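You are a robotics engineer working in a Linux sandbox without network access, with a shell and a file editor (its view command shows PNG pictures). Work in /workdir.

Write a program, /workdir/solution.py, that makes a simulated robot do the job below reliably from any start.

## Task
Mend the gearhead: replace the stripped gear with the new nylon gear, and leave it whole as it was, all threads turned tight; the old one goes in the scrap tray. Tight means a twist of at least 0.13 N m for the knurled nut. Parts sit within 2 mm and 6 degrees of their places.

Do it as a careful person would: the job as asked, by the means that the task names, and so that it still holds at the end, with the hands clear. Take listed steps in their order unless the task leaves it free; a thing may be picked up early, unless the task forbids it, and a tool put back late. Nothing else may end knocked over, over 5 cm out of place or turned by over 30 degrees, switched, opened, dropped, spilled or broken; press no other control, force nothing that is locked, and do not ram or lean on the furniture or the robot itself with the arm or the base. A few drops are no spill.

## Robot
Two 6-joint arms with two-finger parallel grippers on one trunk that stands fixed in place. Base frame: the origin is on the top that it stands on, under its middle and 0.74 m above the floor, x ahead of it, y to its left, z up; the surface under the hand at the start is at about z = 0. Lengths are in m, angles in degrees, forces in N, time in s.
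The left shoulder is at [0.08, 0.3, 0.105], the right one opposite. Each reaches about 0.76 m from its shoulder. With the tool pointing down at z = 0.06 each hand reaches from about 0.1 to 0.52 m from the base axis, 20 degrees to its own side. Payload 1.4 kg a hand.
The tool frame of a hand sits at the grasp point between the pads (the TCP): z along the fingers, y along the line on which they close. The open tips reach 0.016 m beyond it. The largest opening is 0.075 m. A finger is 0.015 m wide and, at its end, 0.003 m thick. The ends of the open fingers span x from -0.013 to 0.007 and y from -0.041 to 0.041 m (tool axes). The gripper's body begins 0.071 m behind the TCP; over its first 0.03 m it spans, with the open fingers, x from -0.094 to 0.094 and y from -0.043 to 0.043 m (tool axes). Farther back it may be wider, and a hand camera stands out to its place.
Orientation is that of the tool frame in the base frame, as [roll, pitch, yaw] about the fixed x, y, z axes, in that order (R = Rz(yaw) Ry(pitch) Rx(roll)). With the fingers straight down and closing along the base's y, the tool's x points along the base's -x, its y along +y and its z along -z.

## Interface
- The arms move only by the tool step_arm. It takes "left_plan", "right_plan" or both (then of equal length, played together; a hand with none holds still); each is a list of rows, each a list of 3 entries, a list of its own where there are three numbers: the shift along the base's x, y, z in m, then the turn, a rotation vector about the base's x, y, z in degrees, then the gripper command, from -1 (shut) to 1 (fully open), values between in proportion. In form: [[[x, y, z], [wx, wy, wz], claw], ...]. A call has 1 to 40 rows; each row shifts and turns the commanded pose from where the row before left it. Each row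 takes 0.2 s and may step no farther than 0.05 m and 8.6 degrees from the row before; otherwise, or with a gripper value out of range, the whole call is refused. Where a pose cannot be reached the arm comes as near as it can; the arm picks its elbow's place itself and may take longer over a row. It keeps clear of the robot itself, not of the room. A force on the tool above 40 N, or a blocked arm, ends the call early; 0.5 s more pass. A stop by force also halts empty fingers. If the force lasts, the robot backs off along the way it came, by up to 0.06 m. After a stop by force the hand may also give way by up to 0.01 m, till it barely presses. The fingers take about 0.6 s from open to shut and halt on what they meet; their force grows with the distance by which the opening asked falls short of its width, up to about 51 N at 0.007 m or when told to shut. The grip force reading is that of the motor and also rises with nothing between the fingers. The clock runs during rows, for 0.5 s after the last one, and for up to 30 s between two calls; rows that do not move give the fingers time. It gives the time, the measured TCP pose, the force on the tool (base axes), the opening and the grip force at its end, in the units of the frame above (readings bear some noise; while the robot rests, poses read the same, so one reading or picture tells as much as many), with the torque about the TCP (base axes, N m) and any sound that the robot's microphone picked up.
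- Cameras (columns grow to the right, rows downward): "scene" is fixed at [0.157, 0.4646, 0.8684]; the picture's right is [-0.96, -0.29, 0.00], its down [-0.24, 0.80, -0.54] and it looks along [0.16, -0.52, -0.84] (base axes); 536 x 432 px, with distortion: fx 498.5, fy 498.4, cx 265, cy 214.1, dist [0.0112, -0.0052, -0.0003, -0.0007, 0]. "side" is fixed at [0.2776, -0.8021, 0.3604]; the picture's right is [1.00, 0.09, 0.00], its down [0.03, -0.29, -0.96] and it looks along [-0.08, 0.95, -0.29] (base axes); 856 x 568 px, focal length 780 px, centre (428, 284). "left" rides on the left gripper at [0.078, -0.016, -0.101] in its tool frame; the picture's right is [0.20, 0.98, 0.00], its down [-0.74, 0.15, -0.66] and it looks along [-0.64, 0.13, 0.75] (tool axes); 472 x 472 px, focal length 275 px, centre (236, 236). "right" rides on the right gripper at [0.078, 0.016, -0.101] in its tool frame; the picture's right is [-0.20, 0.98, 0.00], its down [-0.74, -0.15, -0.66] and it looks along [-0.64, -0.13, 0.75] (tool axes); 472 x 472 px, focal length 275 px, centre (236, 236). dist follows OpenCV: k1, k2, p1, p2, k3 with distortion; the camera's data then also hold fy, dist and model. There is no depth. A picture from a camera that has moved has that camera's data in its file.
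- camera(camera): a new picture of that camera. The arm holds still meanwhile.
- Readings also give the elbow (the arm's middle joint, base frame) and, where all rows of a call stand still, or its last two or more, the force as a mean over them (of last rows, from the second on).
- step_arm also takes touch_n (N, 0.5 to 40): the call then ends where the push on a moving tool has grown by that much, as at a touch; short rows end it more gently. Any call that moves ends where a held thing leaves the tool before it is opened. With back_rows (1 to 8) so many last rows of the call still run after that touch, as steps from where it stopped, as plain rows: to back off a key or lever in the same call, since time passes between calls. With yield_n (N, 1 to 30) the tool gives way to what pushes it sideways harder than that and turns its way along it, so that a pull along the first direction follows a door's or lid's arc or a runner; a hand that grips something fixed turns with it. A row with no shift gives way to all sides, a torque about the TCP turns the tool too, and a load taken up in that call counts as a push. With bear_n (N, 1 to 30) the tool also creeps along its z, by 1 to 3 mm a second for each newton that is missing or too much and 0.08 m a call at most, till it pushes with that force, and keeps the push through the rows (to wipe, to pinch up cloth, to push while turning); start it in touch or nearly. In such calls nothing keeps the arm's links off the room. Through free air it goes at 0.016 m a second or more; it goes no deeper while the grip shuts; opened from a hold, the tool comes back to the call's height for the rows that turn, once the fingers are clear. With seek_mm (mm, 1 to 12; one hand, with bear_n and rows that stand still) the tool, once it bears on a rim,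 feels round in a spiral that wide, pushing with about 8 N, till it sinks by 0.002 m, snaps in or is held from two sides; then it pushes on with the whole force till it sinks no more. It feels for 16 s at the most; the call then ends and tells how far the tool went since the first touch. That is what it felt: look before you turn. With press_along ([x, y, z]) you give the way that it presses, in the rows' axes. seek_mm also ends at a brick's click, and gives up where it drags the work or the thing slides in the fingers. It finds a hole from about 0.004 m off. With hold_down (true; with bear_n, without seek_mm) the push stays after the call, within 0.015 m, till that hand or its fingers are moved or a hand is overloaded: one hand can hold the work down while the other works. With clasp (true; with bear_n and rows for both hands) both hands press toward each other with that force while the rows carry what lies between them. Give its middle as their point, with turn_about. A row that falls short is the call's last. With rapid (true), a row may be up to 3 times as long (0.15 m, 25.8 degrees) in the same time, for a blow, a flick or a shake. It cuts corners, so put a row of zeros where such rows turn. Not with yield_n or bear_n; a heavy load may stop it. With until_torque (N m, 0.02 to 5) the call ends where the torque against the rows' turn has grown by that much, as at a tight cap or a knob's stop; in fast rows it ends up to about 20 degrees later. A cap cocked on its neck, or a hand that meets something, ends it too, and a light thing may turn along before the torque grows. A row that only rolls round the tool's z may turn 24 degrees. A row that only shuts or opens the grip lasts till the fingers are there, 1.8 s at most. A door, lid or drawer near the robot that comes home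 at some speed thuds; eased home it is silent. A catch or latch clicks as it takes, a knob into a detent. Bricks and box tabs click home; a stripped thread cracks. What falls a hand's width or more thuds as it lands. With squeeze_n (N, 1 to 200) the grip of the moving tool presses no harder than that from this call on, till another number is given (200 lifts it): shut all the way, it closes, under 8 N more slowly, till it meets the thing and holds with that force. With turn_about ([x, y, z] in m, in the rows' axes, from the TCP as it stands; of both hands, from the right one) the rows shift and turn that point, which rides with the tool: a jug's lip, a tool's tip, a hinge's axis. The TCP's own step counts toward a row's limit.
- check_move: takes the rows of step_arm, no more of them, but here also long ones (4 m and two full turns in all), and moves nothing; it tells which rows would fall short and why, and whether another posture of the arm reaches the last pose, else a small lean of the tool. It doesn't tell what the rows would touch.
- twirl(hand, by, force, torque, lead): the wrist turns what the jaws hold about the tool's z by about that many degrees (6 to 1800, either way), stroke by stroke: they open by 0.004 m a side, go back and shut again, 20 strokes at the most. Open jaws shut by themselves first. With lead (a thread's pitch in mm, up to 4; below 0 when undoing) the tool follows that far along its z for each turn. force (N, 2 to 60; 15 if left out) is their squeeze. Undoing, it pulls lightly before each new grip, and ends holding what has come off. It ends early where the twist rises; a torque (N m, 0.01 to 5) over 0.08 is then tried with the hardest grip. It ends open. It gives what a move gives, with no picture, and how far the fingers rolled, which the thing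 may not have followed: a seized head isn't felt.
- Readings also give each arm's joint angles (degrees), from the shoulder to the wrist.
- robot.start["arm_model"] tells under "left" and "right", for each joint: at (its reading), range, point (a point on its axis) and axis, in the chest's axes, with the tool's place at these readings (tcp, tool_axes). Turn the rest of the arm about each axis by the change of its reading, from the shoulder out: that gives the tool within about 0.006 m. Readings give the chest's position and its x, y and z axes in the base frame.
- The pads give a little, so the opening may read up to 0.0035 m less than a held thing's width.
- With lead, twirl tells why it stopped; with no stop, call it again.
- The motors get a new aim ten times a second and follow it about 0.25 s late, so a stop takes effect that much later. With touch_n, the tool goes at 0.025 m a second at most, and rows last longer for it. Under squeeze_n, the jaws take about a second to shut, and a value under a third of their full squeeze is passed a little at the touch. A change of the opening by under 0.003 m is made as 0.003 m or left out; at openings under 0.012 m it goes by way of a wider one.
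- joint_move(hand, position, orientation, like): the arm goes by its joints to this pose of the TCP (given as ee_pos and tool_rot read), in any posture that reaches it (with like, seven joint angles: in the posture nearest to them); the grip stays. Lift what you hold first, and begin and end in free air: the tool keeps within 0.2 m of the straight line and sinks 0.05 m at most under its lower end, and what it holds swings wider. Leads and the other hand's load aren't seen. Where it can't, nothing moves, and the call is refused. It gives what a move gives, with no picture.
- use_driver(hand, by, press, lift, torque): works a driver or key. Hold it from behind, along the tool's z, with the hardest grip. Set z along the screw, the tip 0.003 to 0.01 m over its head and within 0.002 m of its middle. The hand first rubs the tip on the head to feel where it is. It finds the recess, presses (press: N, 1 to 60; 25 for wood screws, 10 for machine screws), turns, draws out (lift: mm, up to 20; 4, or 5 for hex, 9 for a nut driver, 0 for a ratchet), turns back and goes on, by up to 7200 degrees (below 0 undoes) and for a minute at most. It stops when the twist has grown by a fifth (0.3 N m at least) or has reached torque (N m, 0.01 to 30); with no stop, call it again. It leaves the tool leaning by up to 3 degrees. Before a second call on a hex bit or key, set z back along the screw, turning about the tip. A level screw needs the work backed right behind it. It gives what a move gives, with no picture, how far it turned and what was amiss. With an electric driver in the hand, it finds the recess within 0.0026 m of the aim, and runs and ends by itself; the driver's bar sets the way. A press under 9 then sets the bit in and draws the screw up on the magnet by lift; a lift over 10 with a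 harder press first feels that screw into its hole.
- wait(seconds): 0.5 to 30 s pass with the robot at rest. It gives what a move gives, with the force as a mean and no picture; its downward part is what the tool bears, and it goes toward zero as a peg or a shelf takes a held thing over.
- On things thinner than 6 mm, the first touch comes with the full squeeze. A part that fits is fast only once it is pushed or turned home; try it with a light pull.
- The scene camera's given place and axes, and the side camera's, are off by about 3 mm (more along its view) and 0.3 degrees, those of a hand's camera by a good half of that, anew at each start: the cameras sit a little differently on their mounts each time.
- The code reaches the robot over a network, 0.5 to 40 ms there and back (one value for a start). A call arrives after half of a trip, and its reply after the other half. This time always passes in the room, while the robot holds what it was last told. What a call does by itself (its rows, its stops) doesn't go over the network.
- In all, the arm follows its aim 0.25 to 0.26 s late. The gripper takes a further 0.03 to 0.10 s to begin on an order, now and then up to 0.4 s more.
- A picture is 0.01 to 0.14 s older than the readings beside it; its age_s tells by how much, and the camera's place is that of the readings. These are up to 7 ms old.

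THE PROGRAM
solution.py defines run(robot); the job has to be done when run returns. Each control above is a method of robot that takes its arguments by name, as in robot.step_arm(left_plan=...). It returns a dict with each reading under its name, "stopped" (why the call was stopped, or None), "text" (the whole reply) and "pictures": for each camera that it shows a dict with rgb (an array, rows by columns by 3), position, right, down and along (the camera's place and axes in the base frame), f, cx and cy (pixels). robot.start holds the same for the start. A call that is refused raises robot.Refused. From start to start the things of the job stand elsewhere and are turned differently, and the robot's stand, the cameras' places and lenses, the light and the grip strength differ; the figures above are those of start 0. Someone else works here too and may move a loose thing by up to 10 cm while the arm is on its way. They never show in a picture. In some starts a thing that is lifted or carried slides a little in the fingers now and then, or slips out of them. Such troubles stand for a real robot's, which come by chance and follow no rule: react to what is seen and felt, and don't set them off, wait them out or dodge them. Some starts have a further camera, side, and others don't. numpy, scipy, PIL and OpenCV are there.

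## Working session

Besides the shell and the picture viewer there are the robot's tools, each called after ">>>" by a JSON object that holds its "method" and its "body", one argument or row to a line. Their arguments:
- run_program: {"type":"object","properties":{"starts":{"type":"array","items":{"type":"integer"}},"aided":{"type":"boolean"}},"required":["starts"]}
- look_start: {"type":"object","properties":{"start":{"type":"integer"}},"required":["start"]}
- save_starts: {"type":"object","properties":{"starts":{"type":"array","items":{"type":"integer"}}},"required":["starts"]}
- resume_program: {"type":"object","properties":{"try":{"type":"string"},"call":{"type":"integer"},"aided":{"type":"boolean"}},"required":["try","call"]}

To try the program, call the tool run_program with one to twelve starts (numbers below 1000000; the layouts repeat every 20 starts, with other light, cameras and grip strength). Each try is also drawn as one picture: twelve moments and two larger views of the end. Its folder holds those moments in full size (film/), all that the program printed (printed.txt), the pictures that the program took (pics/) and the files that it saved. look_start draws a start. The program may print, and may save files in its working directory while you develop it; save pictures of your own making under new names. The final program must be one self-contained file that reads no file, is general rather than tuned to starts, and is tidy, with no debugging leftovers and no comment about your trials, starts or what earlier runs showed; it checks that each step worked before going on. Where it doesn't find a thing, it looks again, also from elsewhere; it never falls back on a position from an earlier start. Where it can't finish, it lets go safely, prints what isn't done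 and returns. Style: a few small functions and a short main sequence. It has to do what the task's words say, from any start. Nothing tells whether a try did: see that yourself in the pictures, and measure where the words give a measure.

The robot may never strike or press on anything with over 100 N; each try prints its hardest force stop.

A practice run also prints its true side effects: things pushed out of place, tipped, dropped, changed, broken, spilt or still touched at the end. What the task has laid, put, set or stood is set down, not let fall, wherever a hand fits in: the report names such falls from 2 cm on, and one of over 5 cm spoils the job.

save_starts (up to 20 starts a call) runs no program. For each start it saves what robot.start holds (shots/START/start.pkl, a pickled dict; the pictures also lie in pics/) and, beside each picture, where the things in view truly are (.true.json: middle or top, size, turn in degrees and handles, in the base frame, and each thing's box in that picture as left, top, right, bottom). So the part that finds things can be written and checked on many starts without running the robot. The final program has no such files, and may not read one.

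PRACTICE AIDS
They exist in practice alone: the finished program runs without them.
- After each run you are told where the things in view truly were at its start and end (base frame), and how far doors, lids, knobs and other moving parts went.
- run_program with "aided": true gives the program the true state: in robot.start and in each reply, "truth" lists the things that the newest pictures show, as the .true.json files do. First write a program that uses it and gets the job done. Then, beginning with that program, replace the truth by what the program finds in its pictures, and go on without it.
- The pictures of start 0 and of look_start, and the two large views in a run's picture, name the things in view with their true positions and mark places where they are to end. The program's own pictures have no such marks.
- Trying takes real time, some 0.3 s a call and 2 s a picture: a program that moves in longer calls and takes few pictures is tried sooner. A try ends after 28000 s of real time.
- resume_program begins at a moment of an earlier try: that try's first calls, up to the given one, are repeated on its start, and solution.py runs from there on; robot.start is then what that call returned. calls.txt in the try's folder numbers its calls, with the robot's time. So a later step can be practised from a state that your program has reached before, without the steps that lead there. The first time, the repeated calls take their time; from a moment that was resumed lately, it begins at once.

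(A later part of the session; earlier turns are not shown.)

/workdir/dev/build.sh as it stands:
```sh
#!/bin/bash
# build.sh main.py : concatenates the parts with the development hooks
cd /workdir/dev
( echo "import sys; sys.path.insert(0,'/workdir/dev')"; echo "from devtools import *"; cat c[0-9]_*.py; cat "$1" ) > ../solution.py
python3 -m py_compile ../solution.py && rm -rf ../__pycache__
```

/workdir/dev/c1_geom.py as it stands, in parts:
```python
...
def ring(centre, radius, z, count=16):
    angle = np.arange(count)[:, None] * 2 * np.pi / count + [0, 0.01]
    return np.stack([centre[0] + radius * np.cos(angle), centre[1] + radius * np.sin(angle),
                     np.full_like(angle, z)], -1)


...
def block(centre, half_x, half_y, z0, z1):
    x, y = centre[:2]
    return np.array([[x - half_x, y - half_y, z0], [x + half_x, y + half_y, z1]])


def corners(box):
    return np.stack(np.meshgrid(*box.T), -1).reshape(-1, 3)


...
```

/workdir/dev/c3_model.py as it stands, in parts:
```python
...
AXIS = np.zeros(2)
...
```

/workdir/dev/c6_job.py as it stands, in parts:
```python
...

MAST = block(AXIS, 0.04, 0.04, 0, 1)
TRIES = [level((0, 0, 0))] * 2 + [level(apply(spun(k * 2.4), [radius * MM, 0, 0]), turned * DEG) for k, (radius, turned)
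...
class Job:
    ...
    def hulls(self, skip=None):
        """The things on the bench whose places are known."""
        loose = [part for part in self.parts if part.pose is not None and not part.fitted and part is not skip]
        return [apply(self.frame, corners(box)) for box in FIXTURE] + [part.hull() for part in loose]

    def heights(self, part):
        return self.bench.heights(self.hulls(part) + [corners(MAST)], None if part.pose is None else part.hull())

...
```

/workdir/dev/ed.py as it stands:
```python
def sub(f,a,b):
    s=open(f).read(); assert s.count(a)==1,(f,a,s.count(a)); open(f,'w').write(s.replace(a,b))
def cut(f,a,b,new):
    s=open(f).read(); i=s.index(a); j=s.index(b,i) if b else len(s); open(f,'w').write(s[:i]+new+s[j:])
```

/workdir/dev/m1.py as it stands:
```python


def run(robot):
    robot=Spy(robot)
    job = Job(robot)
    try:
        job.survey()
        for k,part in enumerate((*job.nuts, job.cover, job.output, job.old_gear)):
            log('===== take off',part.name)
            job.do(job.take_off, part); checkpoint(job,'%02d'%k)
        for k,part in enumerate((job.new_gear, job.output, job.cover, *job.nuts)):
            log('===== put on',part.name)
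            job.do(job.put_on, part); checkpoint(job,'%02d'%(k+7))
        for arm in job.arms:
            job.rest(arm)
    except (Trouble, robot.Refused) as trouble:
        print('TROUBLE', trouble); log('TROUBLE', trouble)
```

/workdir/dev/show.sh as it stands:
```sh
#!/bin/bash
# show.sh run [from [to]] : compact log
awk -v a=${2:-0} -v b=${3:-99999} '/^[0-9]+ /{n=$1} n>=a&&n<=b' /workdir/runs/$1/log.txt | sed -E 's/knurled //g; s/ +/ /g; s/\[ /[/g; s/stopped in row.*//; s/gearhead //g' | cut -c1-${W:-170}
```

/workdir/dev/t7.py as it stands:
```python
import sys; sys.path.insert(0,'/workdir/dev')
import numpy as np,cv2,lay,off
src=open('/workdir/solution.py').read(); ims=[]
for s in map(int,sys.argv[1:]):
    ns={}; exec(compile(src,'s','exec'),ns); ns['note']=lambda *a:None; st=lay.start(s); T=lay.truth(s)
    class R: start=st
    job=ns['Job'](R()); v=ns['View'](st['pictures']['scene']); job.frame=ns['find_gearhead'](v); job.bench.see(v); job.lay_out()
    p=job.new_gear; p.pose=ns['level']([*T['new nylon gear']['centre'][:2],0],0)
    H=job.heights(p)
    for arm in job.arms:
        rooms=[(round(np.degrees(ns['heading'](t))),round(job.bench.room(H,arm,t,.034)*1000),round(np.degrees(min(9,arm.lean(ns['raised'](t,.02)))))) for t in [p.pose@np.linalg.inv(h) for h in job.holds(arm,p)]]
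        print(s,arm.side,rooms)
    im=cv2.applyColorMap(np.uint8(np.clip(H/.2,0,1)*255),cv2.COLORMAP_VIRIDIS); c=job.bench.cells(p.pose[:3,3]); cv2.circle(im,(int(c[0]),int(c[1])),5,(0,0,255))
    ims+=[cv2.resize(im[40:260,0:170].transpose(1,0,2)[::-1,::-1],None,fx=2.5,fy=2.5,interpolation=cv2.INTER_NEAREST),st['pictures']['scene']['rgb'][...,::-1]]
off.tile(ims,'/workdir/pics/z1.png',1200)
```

View /workdir/pics/z1.png

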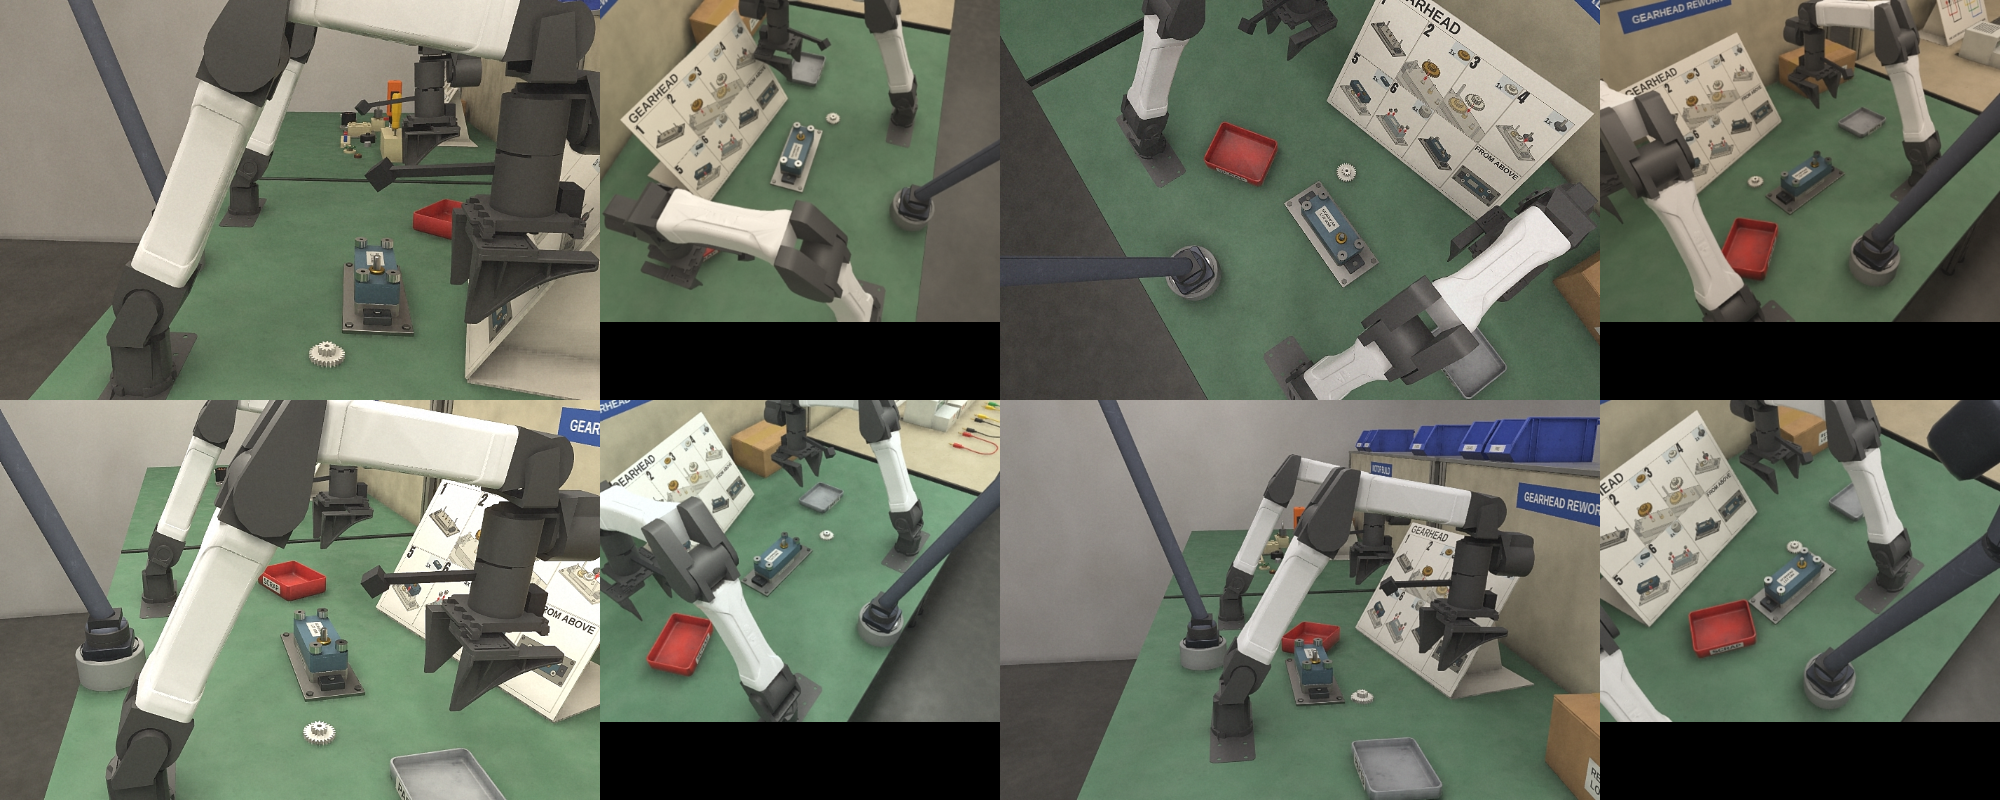

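```bash
cd /workdir/dev; python3 - <<'E'
from ed import *
sub('c6_job.py',"MAST = block(AXIS, 0.04, 0.04, 0, 1)","TRUNK = [ring(AXIS, radius, top)[:, 0] for radius, top in ((0.052, 0.05), (0.035, 0.1), (0.018, 0.2))]")
sub('c6_job.py',"self.hulls(part) + [corners(MAST)]","self.hulls(part) + TRUNK")
E
./build.sh m1.py && python3 t7.py 4 10 && time python3 fake.py 4 5 6 7 8 9 10 11 12 13 14 15 16 17 18 19 2>&1 | cut -c1-220
```

```text
4 right [(15, -6, 0), (45, -106, 0), (75, 5, 0), (105, 12, 0), (135, -106, 0), (165, -137, 0), (-165, -137, 0), (-135, -106, 516), (-105, 21, 516), (-75, 5, 516), (-45, -106, 516), (-15, -106, 0)]
4 left [(15, -6, 0), (45, -106, 516), (75, 5, 516), (105, 12, 516), (135, -106, 516), (165, -137, 0), (-165, -137, 0), (-135, -106, 0), (-105, 21, 0), (-75, 5, 0), (-45, -106, 0), (-15, -106, 0)]
10 right [(15, -106, 0), (45, -6, 0), (75, 71, 0), (105, 23, 0), (135, -106, 0), (165, -129, 0), (-165, -121, 0), (-135, -6, 516), (-105, 52, 516), (-75, 36, 516), (-45, -106, 516), (-15, -106, 0)]
10 left [(15, -106, 0), (45, -6, 516), (75, 71, 516), (105, 23, 516), (135, -106, 516), (165, -129, 0), (-165, -121, 0), (-135, -6, 0), (-105, 52, 0), (-75, 36, 0), (-45, -106, 0), (-15, -106, 0)]
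4 sim 761 pics 64 lean 2 cpu 7.5 nut:r0 nut:r0 nut:l0 nut:l0 cov:r0 out:r0 str:r0 str:l0 >new:r0 >out:r0 >cov:r0 >nut:r0 >nut:r0 >nut:l0 >nut:l0
5 sim 751 pics 62 lean 5 cpu 9.7 nut:r0 nut:r0 nut:r0 nut:r0 cov:r0 out:r0 str:r0 str:l0 >new:r0 >out:r0 >cov:r0 >nut:r0 >nut:r0 >nut:r0 >nut:r0
6 sim 755 pics 64 lean 5 cpu 9.4 nut:r0 nut:r0 nut:r0 nut:r0 cov:r0 out:r0 str:r0 str:l0 >new:r0 >out:r0 >cov:r0 >nut:r0 >nut:r0 >nut:r0 >nut:r0
7 HUNT scrap tray sim 764 pics 64 lean 5 cpu 8.4 nut:r0 nut:r0 nut:r0 nut:r0 cov:r0 out:r0 str:r0 str:l0 >new:r0 >out:r0 >cov:r0 >nut:r0 >nut:r0 >nut:r0 >nut:r0
8 sim 762 pics 64 lean 5 cpu 9.3 nut:r0 nut:r0 nut:r0 nut:r0 cov:r0 out:r0 str:r0 str:l0 >new:r0 >out:r0 >cov:r0 >nut:r0 >nut:r0 >nut:r0 >nut:r0
9 sim 758 pics 64 lean 5 cpu 8.6 nut:r0 nut:r0 nut:r0 nut:r0 cov:r0 out:r0 str:r0 str:l0 >new:r0 >out:r0 >cov:r0 >nut:r0 >nut:r0 >nut:r0 >nut:r0
10 sim 757 pics 64 lean 2 cpu 7.9 nut:r0 nut:r0 nut:l0 nut:l0 cov:r0 out:r0 str:r0 str:l0 >new:r0 >out:r0 >cov:r0 >nut:r0 >nut:r0 >nut:l0 >nut:l0
11 sim 759 pics 64 lean 5 cpu 10.3 nut:r0 nut:r0 nut:r0 nut:r0 cov:r0 out:r0 str:r0 str:l0 >new:r0 >out:r0 >cov:r0 >nut:r0 >nut:r0 >nut:r0 >nut:r0
12 sim 763 pics 64 lean 5 cpu 7.6 nut:r0 nut:r0 nut:l0 nut:l0 cov:r0 out:r0 str:r0 str:l0 >new:r0 >out:r0 >cov:r0 >nut:r0 >nut:r0 >nut:l0 >nut:l0
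13 sim 759 pics 64 lean 5 cpu 10.1 nut:r0 nut:r0 nut:r0 nut:r0 cov:r0 out:r0 str:r0 str:l0 >new:r0 >out:r0 >cov:r0 >nut:r0 >nut:r0 >nut:r0 >nut:r0
14 sim 770 pics 64 lean 5 cpu 11.4 nut:r0 nut:r0 nut:r0 nut:r0 cov:r0 out:r0 str:r0 str:l0 >new:r0 >out:r0 >cov:r0 >nut:r0 >nut:r0 >nut:r0 >nut:r0
15 sim 751 pics 64 lean 11 cpu 7.8 nut:r0 nut:r0 nut:l0 nut:l0 cov:r0 out:r0 str:r0 str:l0 >new:r0 >out:r0 >cov:r0 >nut:r0 >nut:r0 >nut:l0 >nut:l0
16 sim 758 pics 64 lean 5 cpu 10.3 nut:r0 nut:r0 nut:r0 nut:r0 cov:r0 out:r0 str:r0 str:l0 >new:r0 >out:r0 >cov:r0 >nut:r0 >nut:r0 >nut:r0 >nut:r0
17 sim 763 pics 64 lean 5 cpu 10.7 nut:r0 nut:r0 nut:r0 nut:r0 cov:r0 out:r0 str:r0 str:l0 >new:r0 >out:r0 >cov:r0 >nut:r0 >nut:r0 >nut:r0 >nut:r0
18 sim 759 pics 64 lean 2 cpu 7.9 nut:r0 nut:r0 nut:l0 nut:l0 cov:r0 out:r0 str:r0 str:l0 >new:r0 >out:r0 >cov:r0 >nut:r0 >nut:r0 >nut:l0 >nut:l0
19 sim 740 pics 64 lean 5 cpu 7.5 nut:r0 nut:r0 nut:r0 nut:r0 cov:r0 out:r0 str:r0 str:l0 >new:r0 >out:r0 >cov:r0 >nut:r0 >nut:r0 >nut:r0 >nut:r0
real	2m25.479s
user	2m21.681s
sys	0m3.922s
```

>>> {"method": "run_program", "body": {
  "starts": [44,35,47,50,41,58,45,57],
  "aided": true
}}

```text
start 44: the program ran to its end; ended at 960 s after 734 calls; force stops 0; side effects: none; picture: runs/014_start44/film.png
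truly, at the start (base frame, m): gearhead cover middle [0.27, 0.02, 0.041], turned -90.0 degrees; new nylon gear middle [0.093, 0.002, 0.008], turned 99.0 degrees; output gear middle [0.27, -0.01, 0.051], turned -90.0 degrees; knurled nut middle [0.25, 0.079, 0.06], turned -90.0 degrees; knurled nut middle [0.29, 0.079, 0.06], turned -90.0 degrees; knurled nut middle [0.25, -0.039, 0.06], turned -90.0 degrees; knurled nut middle [0.289, -0.039, 0.06], turned -90.0 degrees; scrap top [0.38, 0.342, 0.004], turned -61.0 degrees; scrap tray middle [0.38, 0.342, 0.018], turned -61.0 degrees; parts tray middle [0.34, -0.31, 0.01], turned -90.0 degrees; taped stock carton middle [0.645, -0.43, 0.055], turned -94.0 degrees; gearhead leaflet middle [0.573, -0.016, 0.133], turned -79.0 degrees
truly, at the end (base frame, m): gearhead cover middle [0.27, 0.02, 0.041], turned -90.0 degrees; new nylon gear middle [0.27, 0.021, 0.039], turned 131.0 degrees; output gear middle [0.27, -0.01, 0.051], turned -95.0 degrees; knurled nut middle [0.251, 0.079, 0.059], turned 87.0 degrees; knurled nut middle [0.29, 0.079, 0.059], turned 95.0 degrees; knurled nut middle [0.251, -0.039, 0.059], turned 94.0 degrees; knurled nut middle [0.29, -0.039, 0.059], turned 94.0 degrees; stripped gear middle [0.376, 0.343, 0.012], turned -15.0 degrees; scrap top [0.38, 0.342, 0.004], turned -61.0 degrees; parts tray middle [0.34, -0.31, 0.01], turned -90.0 degrees; scrap tray middle [0.38, 0.342, 0.018], turned -61.0 degrees; taped stock carton middle [0.645, -0.43, 0.055], turned -94.0 degrees; gearhead leaflet middle [0.573, -0.016, 0.133], turned -79.0 degrees

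start 35: the program ran to its end; ended at 931 s after 731 calls; force stops 0; side effects: none; picture: runs/014_start35/film.png
truly, at the start (base frame, m): gearhead cover middle [0.32, -0.03, 0.041], turned -90.0 degrees; new nylon gear middle [0.406, -0.01, 0.008], turned -64.0 degrees; output gear middle [0.32, -0.06, 0.051], turned -90.0 degrees; knurled nut middle [0.3, 0.029, 0.06], turned -90.0 degrees; knurled nut middle [0.34, 0.029, 0.06], turned -90.0 degrees; knurled nut middle [0.3, -0.089, 0.06], turned -90.0 degrees; knurled nut middle [0.339, -0.089, 0.06], turned -90.0 degrees; scrap top [0.411, 0.149, 0.004], turned -77.0 degrees; parts tray middle [0.39, -0.36, 0.01], turned -90.0 degrees; scrap tray middle [0.411, 0.149, 0.018], turned -77.0 degrees; gearhead leaflet middle [0.599, 0.1, 0.133], turned -88.0 degrees; taped stock carton middle [0.695, -0.48, 0.055], turned -94.0 degrees
truly, at the end (base frame, m): gearhead cover middle [0.32, -0.03, 0.041], turned -90.0 degrees; output gear middle [0.32, -0.06, 0.051], turned -93.0 degrees; knurled nut middle [0.301, 0.029, 0.059], turned 87.0 degrees; knurled nut middle [0.34, 0.029, 0.059], turned 95.0 degrees; knurled nut middle [0.301, -0.089, 0.059], turned 90.0 degrees; knurled nut middle [0.34, -0.089, 0.059], turned 86.0 degrees; stripped gear middle [0.41, 0.15, 0.012], turned -35.0 degrees; scrap top [0.411, 0.149, 0.004], turned -77.0 degrees; parts tray middle [0.39, -0.36, 0.01], turned -90.0 degrees; scrap tray middle [0.411, 0.149, 0.018], turned -77.0 degrees; gearhead leaflet middle [0.599, 0.1, 0.133], turned -88.0 degrees

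start 47: the program ran to its end; ended at 927 s after 717 calls; force stops 0; side effects: none; picture: runs/014_start47/film.png
truly, at the start (base frame, m): gearhead cover middle [0.32, -0.08, 0.041], turned -90.0 degrees; new nylon gear middle [0.152, -0.1, 0.008], turned 56.0 degrees; output gear middle [0.32, -0.11, 0.051], turned -90.0 degrees; knurled nut middle [0.3, -0.021, 0.06], turned -90.0 degrees; knurled nut middle [0.34, -0.021, 0.06], turned -90.0 degrees; knurled nut middle [0.3, -0.139, 0.06], turned -90.0 degrees; knurled nut middle [0.339, -0.139, 0.06], turned -90.0 degrees; scrap top [0.428, 0.192, 0.004], turned -107.0 degrees; scrap tray middle [0.428, 0.192, 0.018], turned -107.0 degrees; parts tray middle [0.39, -0.41, 0.01], turned -90.0 degrees; gearhead leaflet middle [0.647, -0.122, 0.133], turned -86.0 degrees; taped stock carton middle [0.695, -0.53, 0.055], turned -94.0 degrees
truly, at the end (base frame, m): gearhead cover middle [0.32, -0.08, 0.041], turned -90.0 degrees; new nylon gear middle [0.32, -0.079, 0.039], turned 77.0 degrees; output gear middle [0.32, -0.11, 0.051], turned -97.0 degrees; knurled nut middle [0.301, -0.021, 0.059], turned 94.0 degrees; knurled nut middle [0.34, -0.021, 0.059], turned 89.0 degrees; knurled nut middle [0.301, -0.139, 0.059], turned 77.0 degrees; knurled nut middle [0.34, -0.139, 0.059], turned 86.0 degrees; stripped gear middle [0.426, 0.192, 0.012], turned -35.0 degrees; scrap top [0.428, 0.192, 0.004], turned -107.0 degrees; parts tray middle [0.39, -0.41, 0.01], turned -90.0 degrees; scrap tray middle [0.428, 0.192, 0.018], turned -107.0 degrees; gearhead leaflet middle [0.647, -0.122, 0.133], turned -86.0 degrees

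start 50: the program ran to its end; ended at 935 s after 732 calls; force stops 0; side effects: none; picture: runs/014_start50/film.png
truly, at the start (base frame, m): gearhead cover middle [0.27, 0.02, 0.041], turned -90.0 degrees; new nylon gear middle [0.106, -0.013, 0.008], turned -119.0 degrees; output gear middle [0.27, -0.01, 0.051], turned -90.0 degrees; knurled nut middle [0.25, 0.079, 0.06], turned -90.0 degrees; knurled nut middle [0.29, 0.079, 0.06], turned -90.0 degrees; knurled nut middle [0.25, -0.039, 0.06], turned -90.0 degrees; knurled nut middle [0.289, -0.039, 0.06], turned -90.0 degrees; scrap top [0.248, 0.26, 0.004], turned -101.0 degrees; parts tray middle [0.34, -0.31, 0.01], turned -90.0 degrees; scrap tray middle [0.248, 0.26, 0.018], turned -101.0 degrees; gearhead leaflet middle [0.531, 0.13, 0.133], turned -86.0 degrees; taped stock carton middle [0.645, -0.43, 0.055], turned -94.0 degrees
truly, at the end (base frame, m): gearhead cover middle [0.27, 0.02, 0.041], turned -90.0 degrees; new nylon gear middle [0.27, 0.021, 0.039], turned -104.0 degrees; output gear middle [0.27, -0.01, 0.051], turned -97.0 degrees; knurled nut middle [0.25, 0.079, 0.059], turned 90.0 degrees; knurled nut middle [0.29, 0.079, 0.059], turned 89.0 degrees; knurled nut middle [0.251, -0.039, 0.059], turned 91.0 degrees; knurled nut middle [0.29, -0.039, 0.059], turned 90.0 degrees; stripped gear middle [0.248, 0.259, 0.012], turned -25.0 degrees; scrap top [0.248, 0.26, 0.004], turned -101.0 degrees; scrap tray middle [0.248, 0.26, 0.018], turned -101.0 degrees; parts tray middle [0.34, -0.31, 0.01], turned -90.0 degrees; gearhead leaflet middle [0.531, 0.13, 0.133], turned -86.0 degrees; taped stock carton middle [0.645, -0.43, 0.055], turned -94.0 degrees

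start 41: the program ran to its end; ended at 922 s after 719 calls; force stops 0; side effects: none; picture: runs/014_start41/film.png
truly, at the start (base frame, m): gearhead cover middle [0.27, -0.08, 0.041], turned -90.0 degrees; new nylon gear middle [0.372, 0.007, 0.008], turned -176.0 degrees; output gear middle [0.27, -0.11, 0.051], turned -90.0 degrees; knurled nut middle [0.25, -0.021, 0.06], turned -90.0 degrees; knurled nut middle [0.29, -0.021, 0.06], turned -90.0 degrees; knurled nut middle [0.25, -0.139, 0.06], turned -90.0 degrees; knurled nut middle [0.289, -0.139, 0.06], turned -90.0 degrees; scrap top [0.209, 0.162, 0.004], turned -56.0 degrees; parts tray middle [0.34, -0.41, 0.01], turned -90.0 degrees; scrap tray middle [0.209, 0.162, 0.018], turned -56.0 degrees; gearhead leaflet middle [0.578, -0.012, 0.133], turned -77.0 degrees; taped stock carton middle [0.645, -0.53, 0.055], turned -94.0 degrees
truly, at the end (base frame, m): gearhead cover middle [0.27, -0.08, 0.041], turned -90.0 degrees; brass gear middle [0.27, -0.051, 0.031], turned -90.0 degrees; new nylon gear middle [0.27, -0.08, 0.039], turned -131.0 degrees; output gear middle [0.27, -0.11, 0.051], turned -98.0 degrees; knurled nut middle [0.25, -0.021, 0.059], turned 90.0 degrees; knurled nut middle [0.29, -0.021, 0.059], turned 88.0 degrees; knurled nut middle [0.251, -0.139, 0.059], turned 87.0 degrees; knurled nut middle [0.289, -0.139, 0.059], turned 93.0 degrees; stripped gear middle [0.214, 0.163, 0.012], turned -56.0 degrees; scrap top [0.209, 0.162, 0.004], turned -56.0 degrees; parts tray middle [0.34, -0.41, 0.01], turned -90.0 degrees; scrap tray middle [0.209, 0.162, 0.018], turned -56.0 degrees; taped stock carton middle [0.645, -0.53, 0.055], turned -94.0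 degrees; gearhead leaflet middle [0.578, -0.012, 0.133], turned -77.0 degrees
The output gear has slipped from the fingers; trying again

start 58: the program ran to its end; ended at 949 s after 744 calls; force stops 0; side effects: none; picture: runs/014_start58/film.png
truly, at the start (base frame, m): gearhead cover middle [0.27, 0.02, 0.041], turned -90.0 degrees; new nylon gear middle [0.342, -0.024, 0.008], turned 67.0 degrees; output gear middle [0.27, -0.01, 0.051], turned -90.0 degrees; knurled nut middle [0.25, 0.079, 0.06], turned -90.0 degrees; knurled nut middle [0.29, 0.079, 0.06], turned -90.0 degrees; knurled nut middle [0.25, -0.039, 0.06], turned -90.0 degrees; knurled nut middle [0.289, -0.039, 0.06], turned -90.0 degrees; scrap top [0.222, 0.21, 0.004], turned -123.0 degrees; parts tray middle [0.34, -0.31, 0.01], turned -90.0 degrees; gearhead leaflet middle [0.541, 0.136, 0.133], turned -87.0 degrees; scrap tray middle [0.222, 0.21, 0.018], turned -123.0 degrees; taped stock carton middle [0.645, -0.43, 0.055], turned -94.0 degrees
truly, at the end (base frame, m): gearhead cover middle [0.27, 0.02, 0.041], turned -90.0 degrees; output gear middle [0.27, -0.01, 0.051], turned -95.0 degrees; knurled nut middle [0.251, 0.079, 0.059], turned 90.0 degrees; knurled nut middle [0.29, 0.079, 0.059], turned 88.0 degrees; knurled nut middle [0.251, -0.039, 0.059], turned 90.0 degrees; knurled nut middle [0.29, -0.039, 0.059], turned 93.0 degrees; stripped gear middle [0.221, 0.211, 0.012], turned -50.0 degrees; scrap top [0.222, 0.21, 0.004], turned -123.0 degrees; parts tray middle [0.34, -0.31, 0.01], turned -90.0 degrees; scrap tray middle [0.222, 0.21, 0.018], turned -123.0 degrees; gearhead leaflet middle [0.541, 0.136, 0.133], turned -87.0 degrees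; taped stock carton middle [0.645, -0.43, 0.055], turned -94.0 degrees

start 45: the program ran to its end; ended at 929 s after 728 calls; force stops 0; side effects: none; picture: runs/014_start45/film.png
truly, at the start (base frame, m): gearhead cover middle [0.32, -0.13, 0.041], turned -90.0 degrees; new nylon gear middle [0.301, -0.271, 0.008], turned -166.0 degrees; output gear middle [0.32, -0.16, 0.051], turned -90.0 degrees; knurled nut middle [0.3, -0.071, 0.06], turned -90.0 degrees; knurled nut middle [0.34, -0.071, 0.06], turned -90.0 degrees; knurled nut middle [0.3, -0.189, 0.06], turned -90.0 degrees; knurled nut middle [0.339, -0.189, 0.06], turned -90.0 degrees; scrap top [0.426, 0.135, 0.004], turned -74.0 degrees; scrap tray middle [0.426, 0.135, 0.018], turned -74.0 degrees; gearhead leaflet middle [0.563, -0.184, 0.133], turned -93.0 degrees; parts tray middle [0.39, -0.46, 0.01], turned -90.0 degrees; taped stock carton middle [0.695, -0.58, 0.055], turned -94.0 degrees
truly, at the end (base frame, m): gearhead cover middle [0.32, -0.13, 0.041], turned -90.0 degrees; new nylon gear middle [0.32, -0.129, 0.039], turned -104.0 degrees; output gear middle [0.32, -0.16, 0.051], turned -97.0 degrees; knurled nut middle [0.301, -0.071, 0.059], turned 92.0 degrees; knurled nut middle [0.34, -0.071, 0.059], turned 92.0 degrees; knurled nut middle [0.301, -0.189, 0.059], turned 91.0 degrees; knurled nut middle [0.34, -0.189, 0.059], turned 93.0 degrees; stripped gear middle [0.426, 0.135, 0.012], turned -45.0 degrees; scrap top [0.426, 0.135, 0.004], turned -74.0 degrees; parts tray middle [0.39, -0.46, 0.01], turned -90.0 degrees; scrap tray middle [0.426, 0.135, 0.018], turned -74.0 degrees; gearhead leaflet middle [0.563, -0.184, 0.133], turned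 -93.0 degrees

start 57: the program ran to its end; ended at 586 s after 469 calls; force stops 0; side effects: none; picture: runs/014_start57/film.png
truly, at the start (base frame, m): gearhead cover middle [0.32, -0.08, 0.041], turned -90.0 degrees; new nylon gear middle [0.353, -0.293, 0.008], turned -92.0 degrees; output gear middle [0.32, -0.11, 0.051], turned -90.0 degrees; knurled nut middle [0.3, -0.021, 0.06], turned -90.0 degrees; knurled nut middle [0.34, -0.021, 0.06], turned -90.0 degrees; knurled nut middle [0.3, -0.139, 0.06], turned -90.0 degrees; knurled nut middle [0.339, -0.139, 0.06], turned -90.0 degrees; parts tray middle [0.39, -0.41, 0.01], turned -90.0 degrees; scrap tray middle [0.351, 0.131, 0.018], turned -92.0 degrees; gearhead leaflet middle [0.533, -0.084, 0.133], turned -91.0 degrees; taped stock carton middle [0.695, -0.53, 0.055], turned -94.0 degrees
truly, at the end (base frame, m): gearhead cover middle [0.319, -0.08, 0.041], turned -90.0 degrees; brass gear middle [0.32, -0.051, 0.031], turned -90.0 degrees; output gear middle [0.32, -0.11, 0.051], turned -94.0 degrees; knurled nut middle [0.308, -0.224, 0.007], turned 46.0 degrees; knurled nut middle [0.268, -0.264, 0.007], turned 51.0 degrees; knurled nut middle [0.185, -0.241, 0.007], turned 74.0 degrees; knurled nut middle [0.236, -0.177, 0.007], turned 49.0 degrees; stripped gear middle [0.351, 0.13, 0.012], turned -49.0 degrees; scrap top [0.351, 0.131, 0.004], turned -92.0 degrees; scrap tray middle [0.351, 0.131, 0.018], turned -92.0 degrees; parts tray middle [0.39, -0.41, 0.01], turned -90.0 degrees; gearhead leaflet middle [0.533, -0.084, 0.133], turned -91.0 degrees
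The right hand was stopped on its way; trying again
The right hand was stopped on its way; trying again
The right hand was stopped on its way; trying again
The right hand was stopped on its way; trying again
The right hand was stopped on its way; trying again
The right hand was stopped on its way; trying again
TROUBLE the nut keeps going wrong
```

```bash
cd /workdir/dev; W=220 ./show.sh 014_start57 425 445; grep -n "reach\|stopped" ../runs/014_start57/log.txt | head -3 | cut -c1-600
```

```text
425 step r n1 d[0. 0. -3.] w[-0. 0.1 -0. ] g0.0 -> t544/1327 [317.8 -95.2 67. ] F [2.4, 2.9, -0.9] Mz 0.0 o57.8 gf60 
 truth: cover [320, -80, 55] t0 y-90
426 step r n1 d[-0. -0. -3.] w[-0. 0.1 -0. ] g0.0 -> t545/1329 [318.1 -95.7 63. ] F [1.0, 1.6, -1.2] Mz -0.05 o57.8 gf60 
 truth: cover [320, -80, 51] t0 y-90
427 step r n1 d[0. 0. -3.] w[-0. 0.1 -0. ] g0.0 -> t546/1330 [318. -95.2 61.1] F [-0.2, 0.6, -1.9] Mz 0.01 o57.8 gf60 
 truth: cover [320, -80, 49] t0 y-90
428 step r n1 d[-0.1 -0.1 -3. ] w[-0. 0.1 -0. ] g0.0 -> t546/1332 [317.8 -95.7 57.8] F [-0.6, 0.2, -1.8] Mz -0.02 o57.8 gf60 
 truth: cover [320, -80, 46] t0 y-90
429 step r n1 d[0.1 0.1 -3. ] w[-0. 0.1 -0. ] g0.0 -> t547/1333 [318.4 -95.7 54.7] F [1.4, 1.6, -1.6] Mz -0.03 o57.8 gf60 
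 truth: cover [320, -80, 43] t1 y-90
430 step r n1 d[-0.1 -0.1 -3. ] w[0.1 -0.1 -0. ] g0.0 -> t548/1334 [317.2 -94.9 53.1] F [-1.3, -0.4, 1.0] Mz 0.0 o57.8 gf60 
 truth: cover [320, -80, 42] t1 y-90
431 step r n1 d[0.2 -0.1 -3. ] w[0.1 -0.1 -0. ] g0.0 -> t548/1337 [317.4 -95.3 52.2] F [-0.1, -0.5, 2.1] Mz 0.06 o57.8 gf59 
 truth: cover [319, -80, 41] t0 y-90
432 step r n1 d[0.3 -0.1 -3. ] w[-0.1 0.1 0. ] g0.0 -> t549/1338 [317.5 -95.3 52.1] F [0.9, 0.4, 3.9] Mz 0.03 o57.8 gf60 
433 step r n1 d[0.2 -0.1 -3. ] w[-0.1 0.1 0. ] g0.0 -> t550/1340 [318.1 -95.8 52. ] F [-0.1, 1.1, 5.8] Mz -0.04 o57.8 gf60 
434 step r n1 d[0. -0.3 -3. ] w[-0.1 0.1 0. ] g0.0 -> t551/1342 [318.2 -95.9 51.9] F [0.4, 1.1, 7.1] Mz -0.04 o57.8 gf60 
435 step r n1 d[-0.6 0.4 9.7] w[0.3 -0.7 0.2] g0.0 -> t551/1344 [318.1 -96.3 52.5] F [-0.7, 0.1, 0.8] Mz -0.11 o57.8 gf60 
436 camera right
 # hold share 0.83 n 104 [0. 0. -0. -0. -2.3 0.7] [-17.924 -0.024 28.903] [0.346 -0.003]
 # locate share 0.88 n 70 [-0.2 -0.2 0.1 -1.2 1.1 0.2] 71
 # at [-0.41 -17.8 53.11]
 # home [-0.23 0.09 0.19 0.29 -0.24 -0.06]
437 step r n4 d[0. -0.3 30. ] w[-0. -0. -0.] g67.0 -> t553/1347 [318.4 -94.8 76.7] F [-0.7, -0.4, -1.3] Mz 0.0 o66.9 gf0 
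=== checkpoint 09 after call 437
===== put on nut
438 step r n7 d[-59.3 -119.3 42.2] w[0.1 1.3 -60.2] g37.5 -> t556/1351 [259.2 -214.2 123. ] F [-0.5, -1.2, -0.8] Mz 0.04 o37.6 gf0 
439 camera right
 truth: nut [268, -264, 7] t0 y51
 # locate share 0.91 n 197 [-0. 0.1 0. -0.1 0.3 -3.5] 197
 # at [-59.44 -135.18 124.09]
 # search nut 0.02 0.9993754
 # nut share 1.00 n 37 [-0.2 -0.1 -0. 0. -0. 0. ] [260.913 -215.511 -0.009] 29.490514183942736
440 step r n3 d[1.4 0.3 -72.7] w[0.2 -0.1 -0.3] g31.5 -> t557/1354 [260.8 -214.1 50.9] F [-0.2, 0.2, 0.3] Mz 0.03 o31.9 gf0 
 truth: nut [185, -241, 7] t0 y74
441 camera right
 # locate share 0.87 n 117 [0.2 0.5 -0.1 1.1 -1.4 1.2] 120
 # at [-58.29 -135.09 52.25]
 # search nut 0.02 0
 # search nut 0.13 0.9364594
 # nut share 0.88 n 15 [0.2 -0.3 0. 0. 0. 0. ] [184.62 -240.467 0.016] 29.490514220192885
442 step r n5 d[-77.7 -25.9 72.7] w[-0.2 0.2 0.3] g37.5 -> t559/1358 [185. -239.1 123.4] F [2.1, 0.0, 1.1] Mz 0.02 o37.6 gf0 
443 camera right
 # locate share 0.85 n 119 [0. 0.1 0. 0.2 0.2 -0.1] 121
 # at [-132.94 -160.52 124.41]
 # search nut 0.02 0.9993754
 # nut share 1.00 n 37 [0.2 -0.1 0. 0. -0. 0. ] [185.101 -240.317 0.016] 29.490514251020507
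444 step r n3 d[-0.8 0.2 -72.9] w[0. 0.1 0.3] g31.5 -> t560/1361 [182.9 -240. 76.1] F [-0.3, 0.4, -0.6] Mz 0.04 o37.6 gf0 right hand out of reach, approached as far as the arm can: row 2 (row 2: the arm would meet the ro
 # MISHAP the right hand was stopped on its way
445 step r n1 d[0. 0. 0.] w[0. 0. 0.] g27.5 -> t561/1361 [183. -240.3 76.1] F [0.54, 0.03, 0.64] Mz -0.01 o27.7 gf0 
940:444 step r n3 d[ -0.8   0.2 -72.9] w[0.  0.1 0.3] g31.5  -> t560/1361 [ 182.9 -240.    76.1] F [-0.3, 0.4, -0.6] Mz 0.04 o37.6 gf0  right hand out of reach, approached as far as the arm can: row 2 (row 2: the arm would meet the robot's body; short by 0.025 m and 0.0 degrees)
941:  # MISHAP the right hand was stopped on its way
950:449 step r n3 d[  0.8   1.  -71.4] w[-0.   0.1 -0.1] g31.5  -> t565/1368 [ 184.6 -239.1   74.7] F [0.0, 0.9, -0.9] Mz 0.03 o37.6 gf0  right hand out of reach, approached as far as the arm can: row 2 (row 2: the arm would meet the robot's body; short by 0.022 m and 0.0 degrees)
```

```bash
cd /workdir/dev; n=$(awk '/^[0-9]+ /{n=$1} /MISHAP/{print n; exit}' ../runs/014_start41/log.txt); W=220 ./show.sh 014_start41 $((n-8)) $((n+22))
```

```text
346 camera right
 # locate share 0.78 n 65 [-0.2 0.5 0.1 0.1 0.5 1. ] 71
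 # at [70.06 -154.76 73.45]
 # search output gear 0.02 0.9995002
 # output gear share 0.86 n 122 [-0.7 0.2 -0.1 -0.5 0.1 5.8] [332.672 -232.874 -0.07 ] -75.68078182914336
347 step r n2 d[-1.8 1.1 -11.5] w[0. -0.3 0.6] g21.5 -> t483/1253 [336.4 -229.8 60.1] F [-0.1, -0.6, 0.9] Mz 0.02 o22.0 gf0 
348 step r n2 d[1.5 -1.1 -15.9] w[0.1 -0.4 0.1] g21.5 -> t484/1254 [337.8 -230.4 45.4] F [1.2, 1.3, -0.2] Mz -0.04 o22.0 gf0 
349 step r n1 d[0.2 -1. -3.9] w[-0.1 0.3 0.1] g21.5 -> t484/1255 [337. -230.7 40.8] F [0.0, -0.3, 0.1] Mz 0.0 o22.0 gf0 
350 step r n1 d[0.8 -0.9 -0.4] w[-0.1 0.3 0.1] g21.5 -> t485/1256 [337.2 -231.1 37.9] F [-0.8, -0.8, 0.4] Mz 0.01 o22.0 gf0 
351 step r n1 d[0.2 -0.9 1.8] w[0. -0.2 -0.1] g21.5 -> t486/1257 [338.3 -231.5 39.1] F [-0.9, 0.1, -0.4] Mz -0.01 o22.0 gf0 
352 step r n2 d[0. 0. 0.] w[0. 0. 0.] g0.0 -> t487/1260 [338.7 -231.9 39. ] F [0.3, 0.31, 0.08] Mz 0.03 o9.0 gf50 
 truth: output gear [338, -233, 26] t0 y-165
353 camera right
 # hold share 0.87 n 97 [0.1 -0.2 -0. -2.3 -1.5 -2.4] [0.522 -0.223 40.742] [0.156 -0.083]
354 step r n14 d[-71.9 123.4 85.3] w[0.5 -1.3 67.2] g0.0 -> t488/1263 [337.1 -232.5 121.5] F [-0.5, 0.1, -1.5] Mz -0.01 o0.0 gf39 
 truth: output gear [340, -231, 26] t0 y-171
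 # MISHAP the output gear has slipped from the fingers
355 step r n1 d[0. 0. 0.] w[0. 0. 0.] g17.5 -> t489/1265 [337.8 -231.9 120.8] F [-0.12, -0.13, 0.36] Mz 0.03 o17.0 gf0 
 truth: output gear [339, -230, 26] t0 y-171
356 step r n3 d[0.3 0.8 2. ] w[0. -0. 0.1] g17.5 -> t490/1266 [337.7 -231.5 122.1] F [0.05, -0.49, -0.31] Mz 0.02 o17.0 gf0 
357 step r n3 d[-0.8 -0.4 0. ] w[0.1 -0.4 -0.1] g27.5 -> t492/1270 [338.6 -231.8 122.7] F [0.7, 1.4, 1.1] Mz -0.02 o28.0 gf0 
358 camera right
 # locate share 0.85 n 106 [-0.5 -0.2 0.4 -0.7 3.5 0.4] 108
 # at [68.72 -153.11 124.29]
 # search output gear 0.02 0.9995002
 # output gear share 0.90 n 135 [-0.1 -0.1 0. 0. 0. -3.1] [333.995 -229.84 0.032] -81.82393428807454
359 step r n3 d[1. 2.8 -52.2] w[0. -0. -6.3] g21.5 -> t494/1274 [339.4 -229.8 74. ] F [0.7, 0.1, 0.2] Mz 0.02 o22.0 gf0 
360 camera right
 # locate share 0.95 n 77 [-0. -0.2 0. -0.1 0.3 0.8] 70
 # at [69.16 -151.25 75.5 ]
 # search output gear 0.02 0.988861
 # output gear share 0.84 n 120 [0.1 -0.6 0.1 0.1 0.4 -33. ] [333.814 -229.841 0.052] -81.71463808677281
361 step r n2 d[0.2 0.6 -13.5] w[-0.1 0.2 -0.2] g21.5 -> t495/1276 [338.6 -229.4 60.1] F [0.5, 0.0, -0.3] Mz 0.0 o22.0 gf0 
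362 step r n2 d[0.9 0.8 -15.6] w[-0. -0. -0.1] g21.5 -> t496/1277 [338.3 -229.1 44.3] F [0.2, -1.0, 1.3] Mz 0.03 o22.0 gf0 
363 step r n1 d[0.9 0.6 -2.9] w[-0. 0. 0.1] g21.5 -> t497/1278 [339.9 -228. 40.9] F [-0.5, 0.4, 1.8] Mz -0.02 o22.0 gf0 
364 step r n2 d[0. 0. 0.] w[0. 0. 0.] g0.0 -> t498/1280 [340.1 -228.7 40.6] F [0.7, 0.19, 1.51] Mz -0.03 o9.0 gf50 
 truth: output gear [339, -231, 26] t0 y-171
365 camera right
 # hold share 0.92 n 103 [0.3 -0.1 -0. -3.6 1.2 29.9] [0.299 -0.123 42.401] [-0.14 -0.163]
366 step r n15 d[-73. 119.2 84.9] w[0.6 -1.8 73.1] g0.0 -> t501/1287 [266.8 -108.8 123.1] F [-0.9, -0.2, -2.8] Mz -0.06 o9.0 gf50 
 truth: output gear [270, -110, 108] t0 y-99
367 camera right
 # hold share 0.81 n 92 [-0.5 -0. -0. -0.1 2.1 -30.4] [0.396 -0.163 42.4 ] [-0.267 -0.16 ]
 # locate share 0.90 n 239 [-0.1 0.8 -0.2 1.9 -0.2 4.6] 236
 # at [0.35 -29.56 123.71]
368 step r n1 d[-0.7 0.5 -38.3] w[0. -0.3 0.6] g0.0 -> t502/1289 [265.8 -106.6 85.8] F [0.7, 0.9, 0.1] Mz -0.01 o9.0 gf50 
 truth: output gear [270, -110, 71] t0 y-98
369 step r n1 d[0.6 -0.7 -3.8] w[-0.1 -0. 0.1] g0.0 -> t503/1290 [265.7 -108.3 81.9] F [1.1, 0.9, 0.5] Mz 0.01 o9.0 gf50 
 truth: output gear [269, -112, 67] t0 y-98
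370 step r n1 d[0.8 0.5 -0.9] w[0.1 -0. -0.1] g0.0 -> t504/1292 [266.1 -107.8 81.7] F [0.0, 0.4, -0.1] Mz -0.03 o9.0 gf50 
 truth: output gear [270, -111, 67] t0 y-98
371 camera right
 # hold share 0.79 n 88 [-0.6 0.1 -0. 0.3 2.2 -2.2] [0.428 -0.108 42.4 ] [-0.394 -0.14 ]
 # locate share 0.88 n 203 [0.1 -0.4 0.1 -1.4 0.2 -1. ] 209
 # at [-0.6 -30.3 82.41]
 # miss [-0.32 -0.81 15.51 -0.21 -0.13 0.18]
372 step r n1 d[0.3 0.5 -0.7] w[0.2 0.1 -0.1] g0.0 -> t504/1294 [266.5 -108.1 79.8] F [-0.3, -0.6, -1.5] Mz -0.02 o9.0 gf50 
 truth: output gear [270, -111, 65] t0 y-98
373 step r n1 d[0.3 0.5 0.7] w[0.3 -0. -0.1] g0.0 -> t505/1296 [266.7 -107.3 79.9] F [-0.4, 0.1, -0.5] Mz -0.03 o9.0 gf50 
 truth: output gear [270, -110, 65] t0 y-98
374 camera right
 # hold share 0.75 n 83 [-0. 0. -0. -0.4 -1.1 0.4] [0.406 -0.099 42.4 ] [-0.333 -0.162]
 # locate share 0.89 n 208 [0. 0. -0.2 0.3 0.1 -0.1] 203
 # at [-0.16 -29.56 80.5 ]
 # miss [0.03 -0.07 13.6 -0.16 0. 0.15]
375 step r n1 d[-0. 0. -1.5] w[0.1 -0. -0.1] g0.0 -> t506/1298 [267.6 -106.9 79.7] F [-2.0, -1.2, -0.8] Mz 0.01 o9.0 gf50 
 truth: output gear [271, -110, 65] t0 y-98
376 step r n1 d[-0.3 -0.3 -1.5] w[0. 0. -0.1] g0.0 -> t507/1300 [267.2 -107.2 77.7] F [0.2, 0.1, -0.8] Mz -0.03 o9.0 gf50 
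 truth: output gear [270, -110, 63] t0 y-98
```

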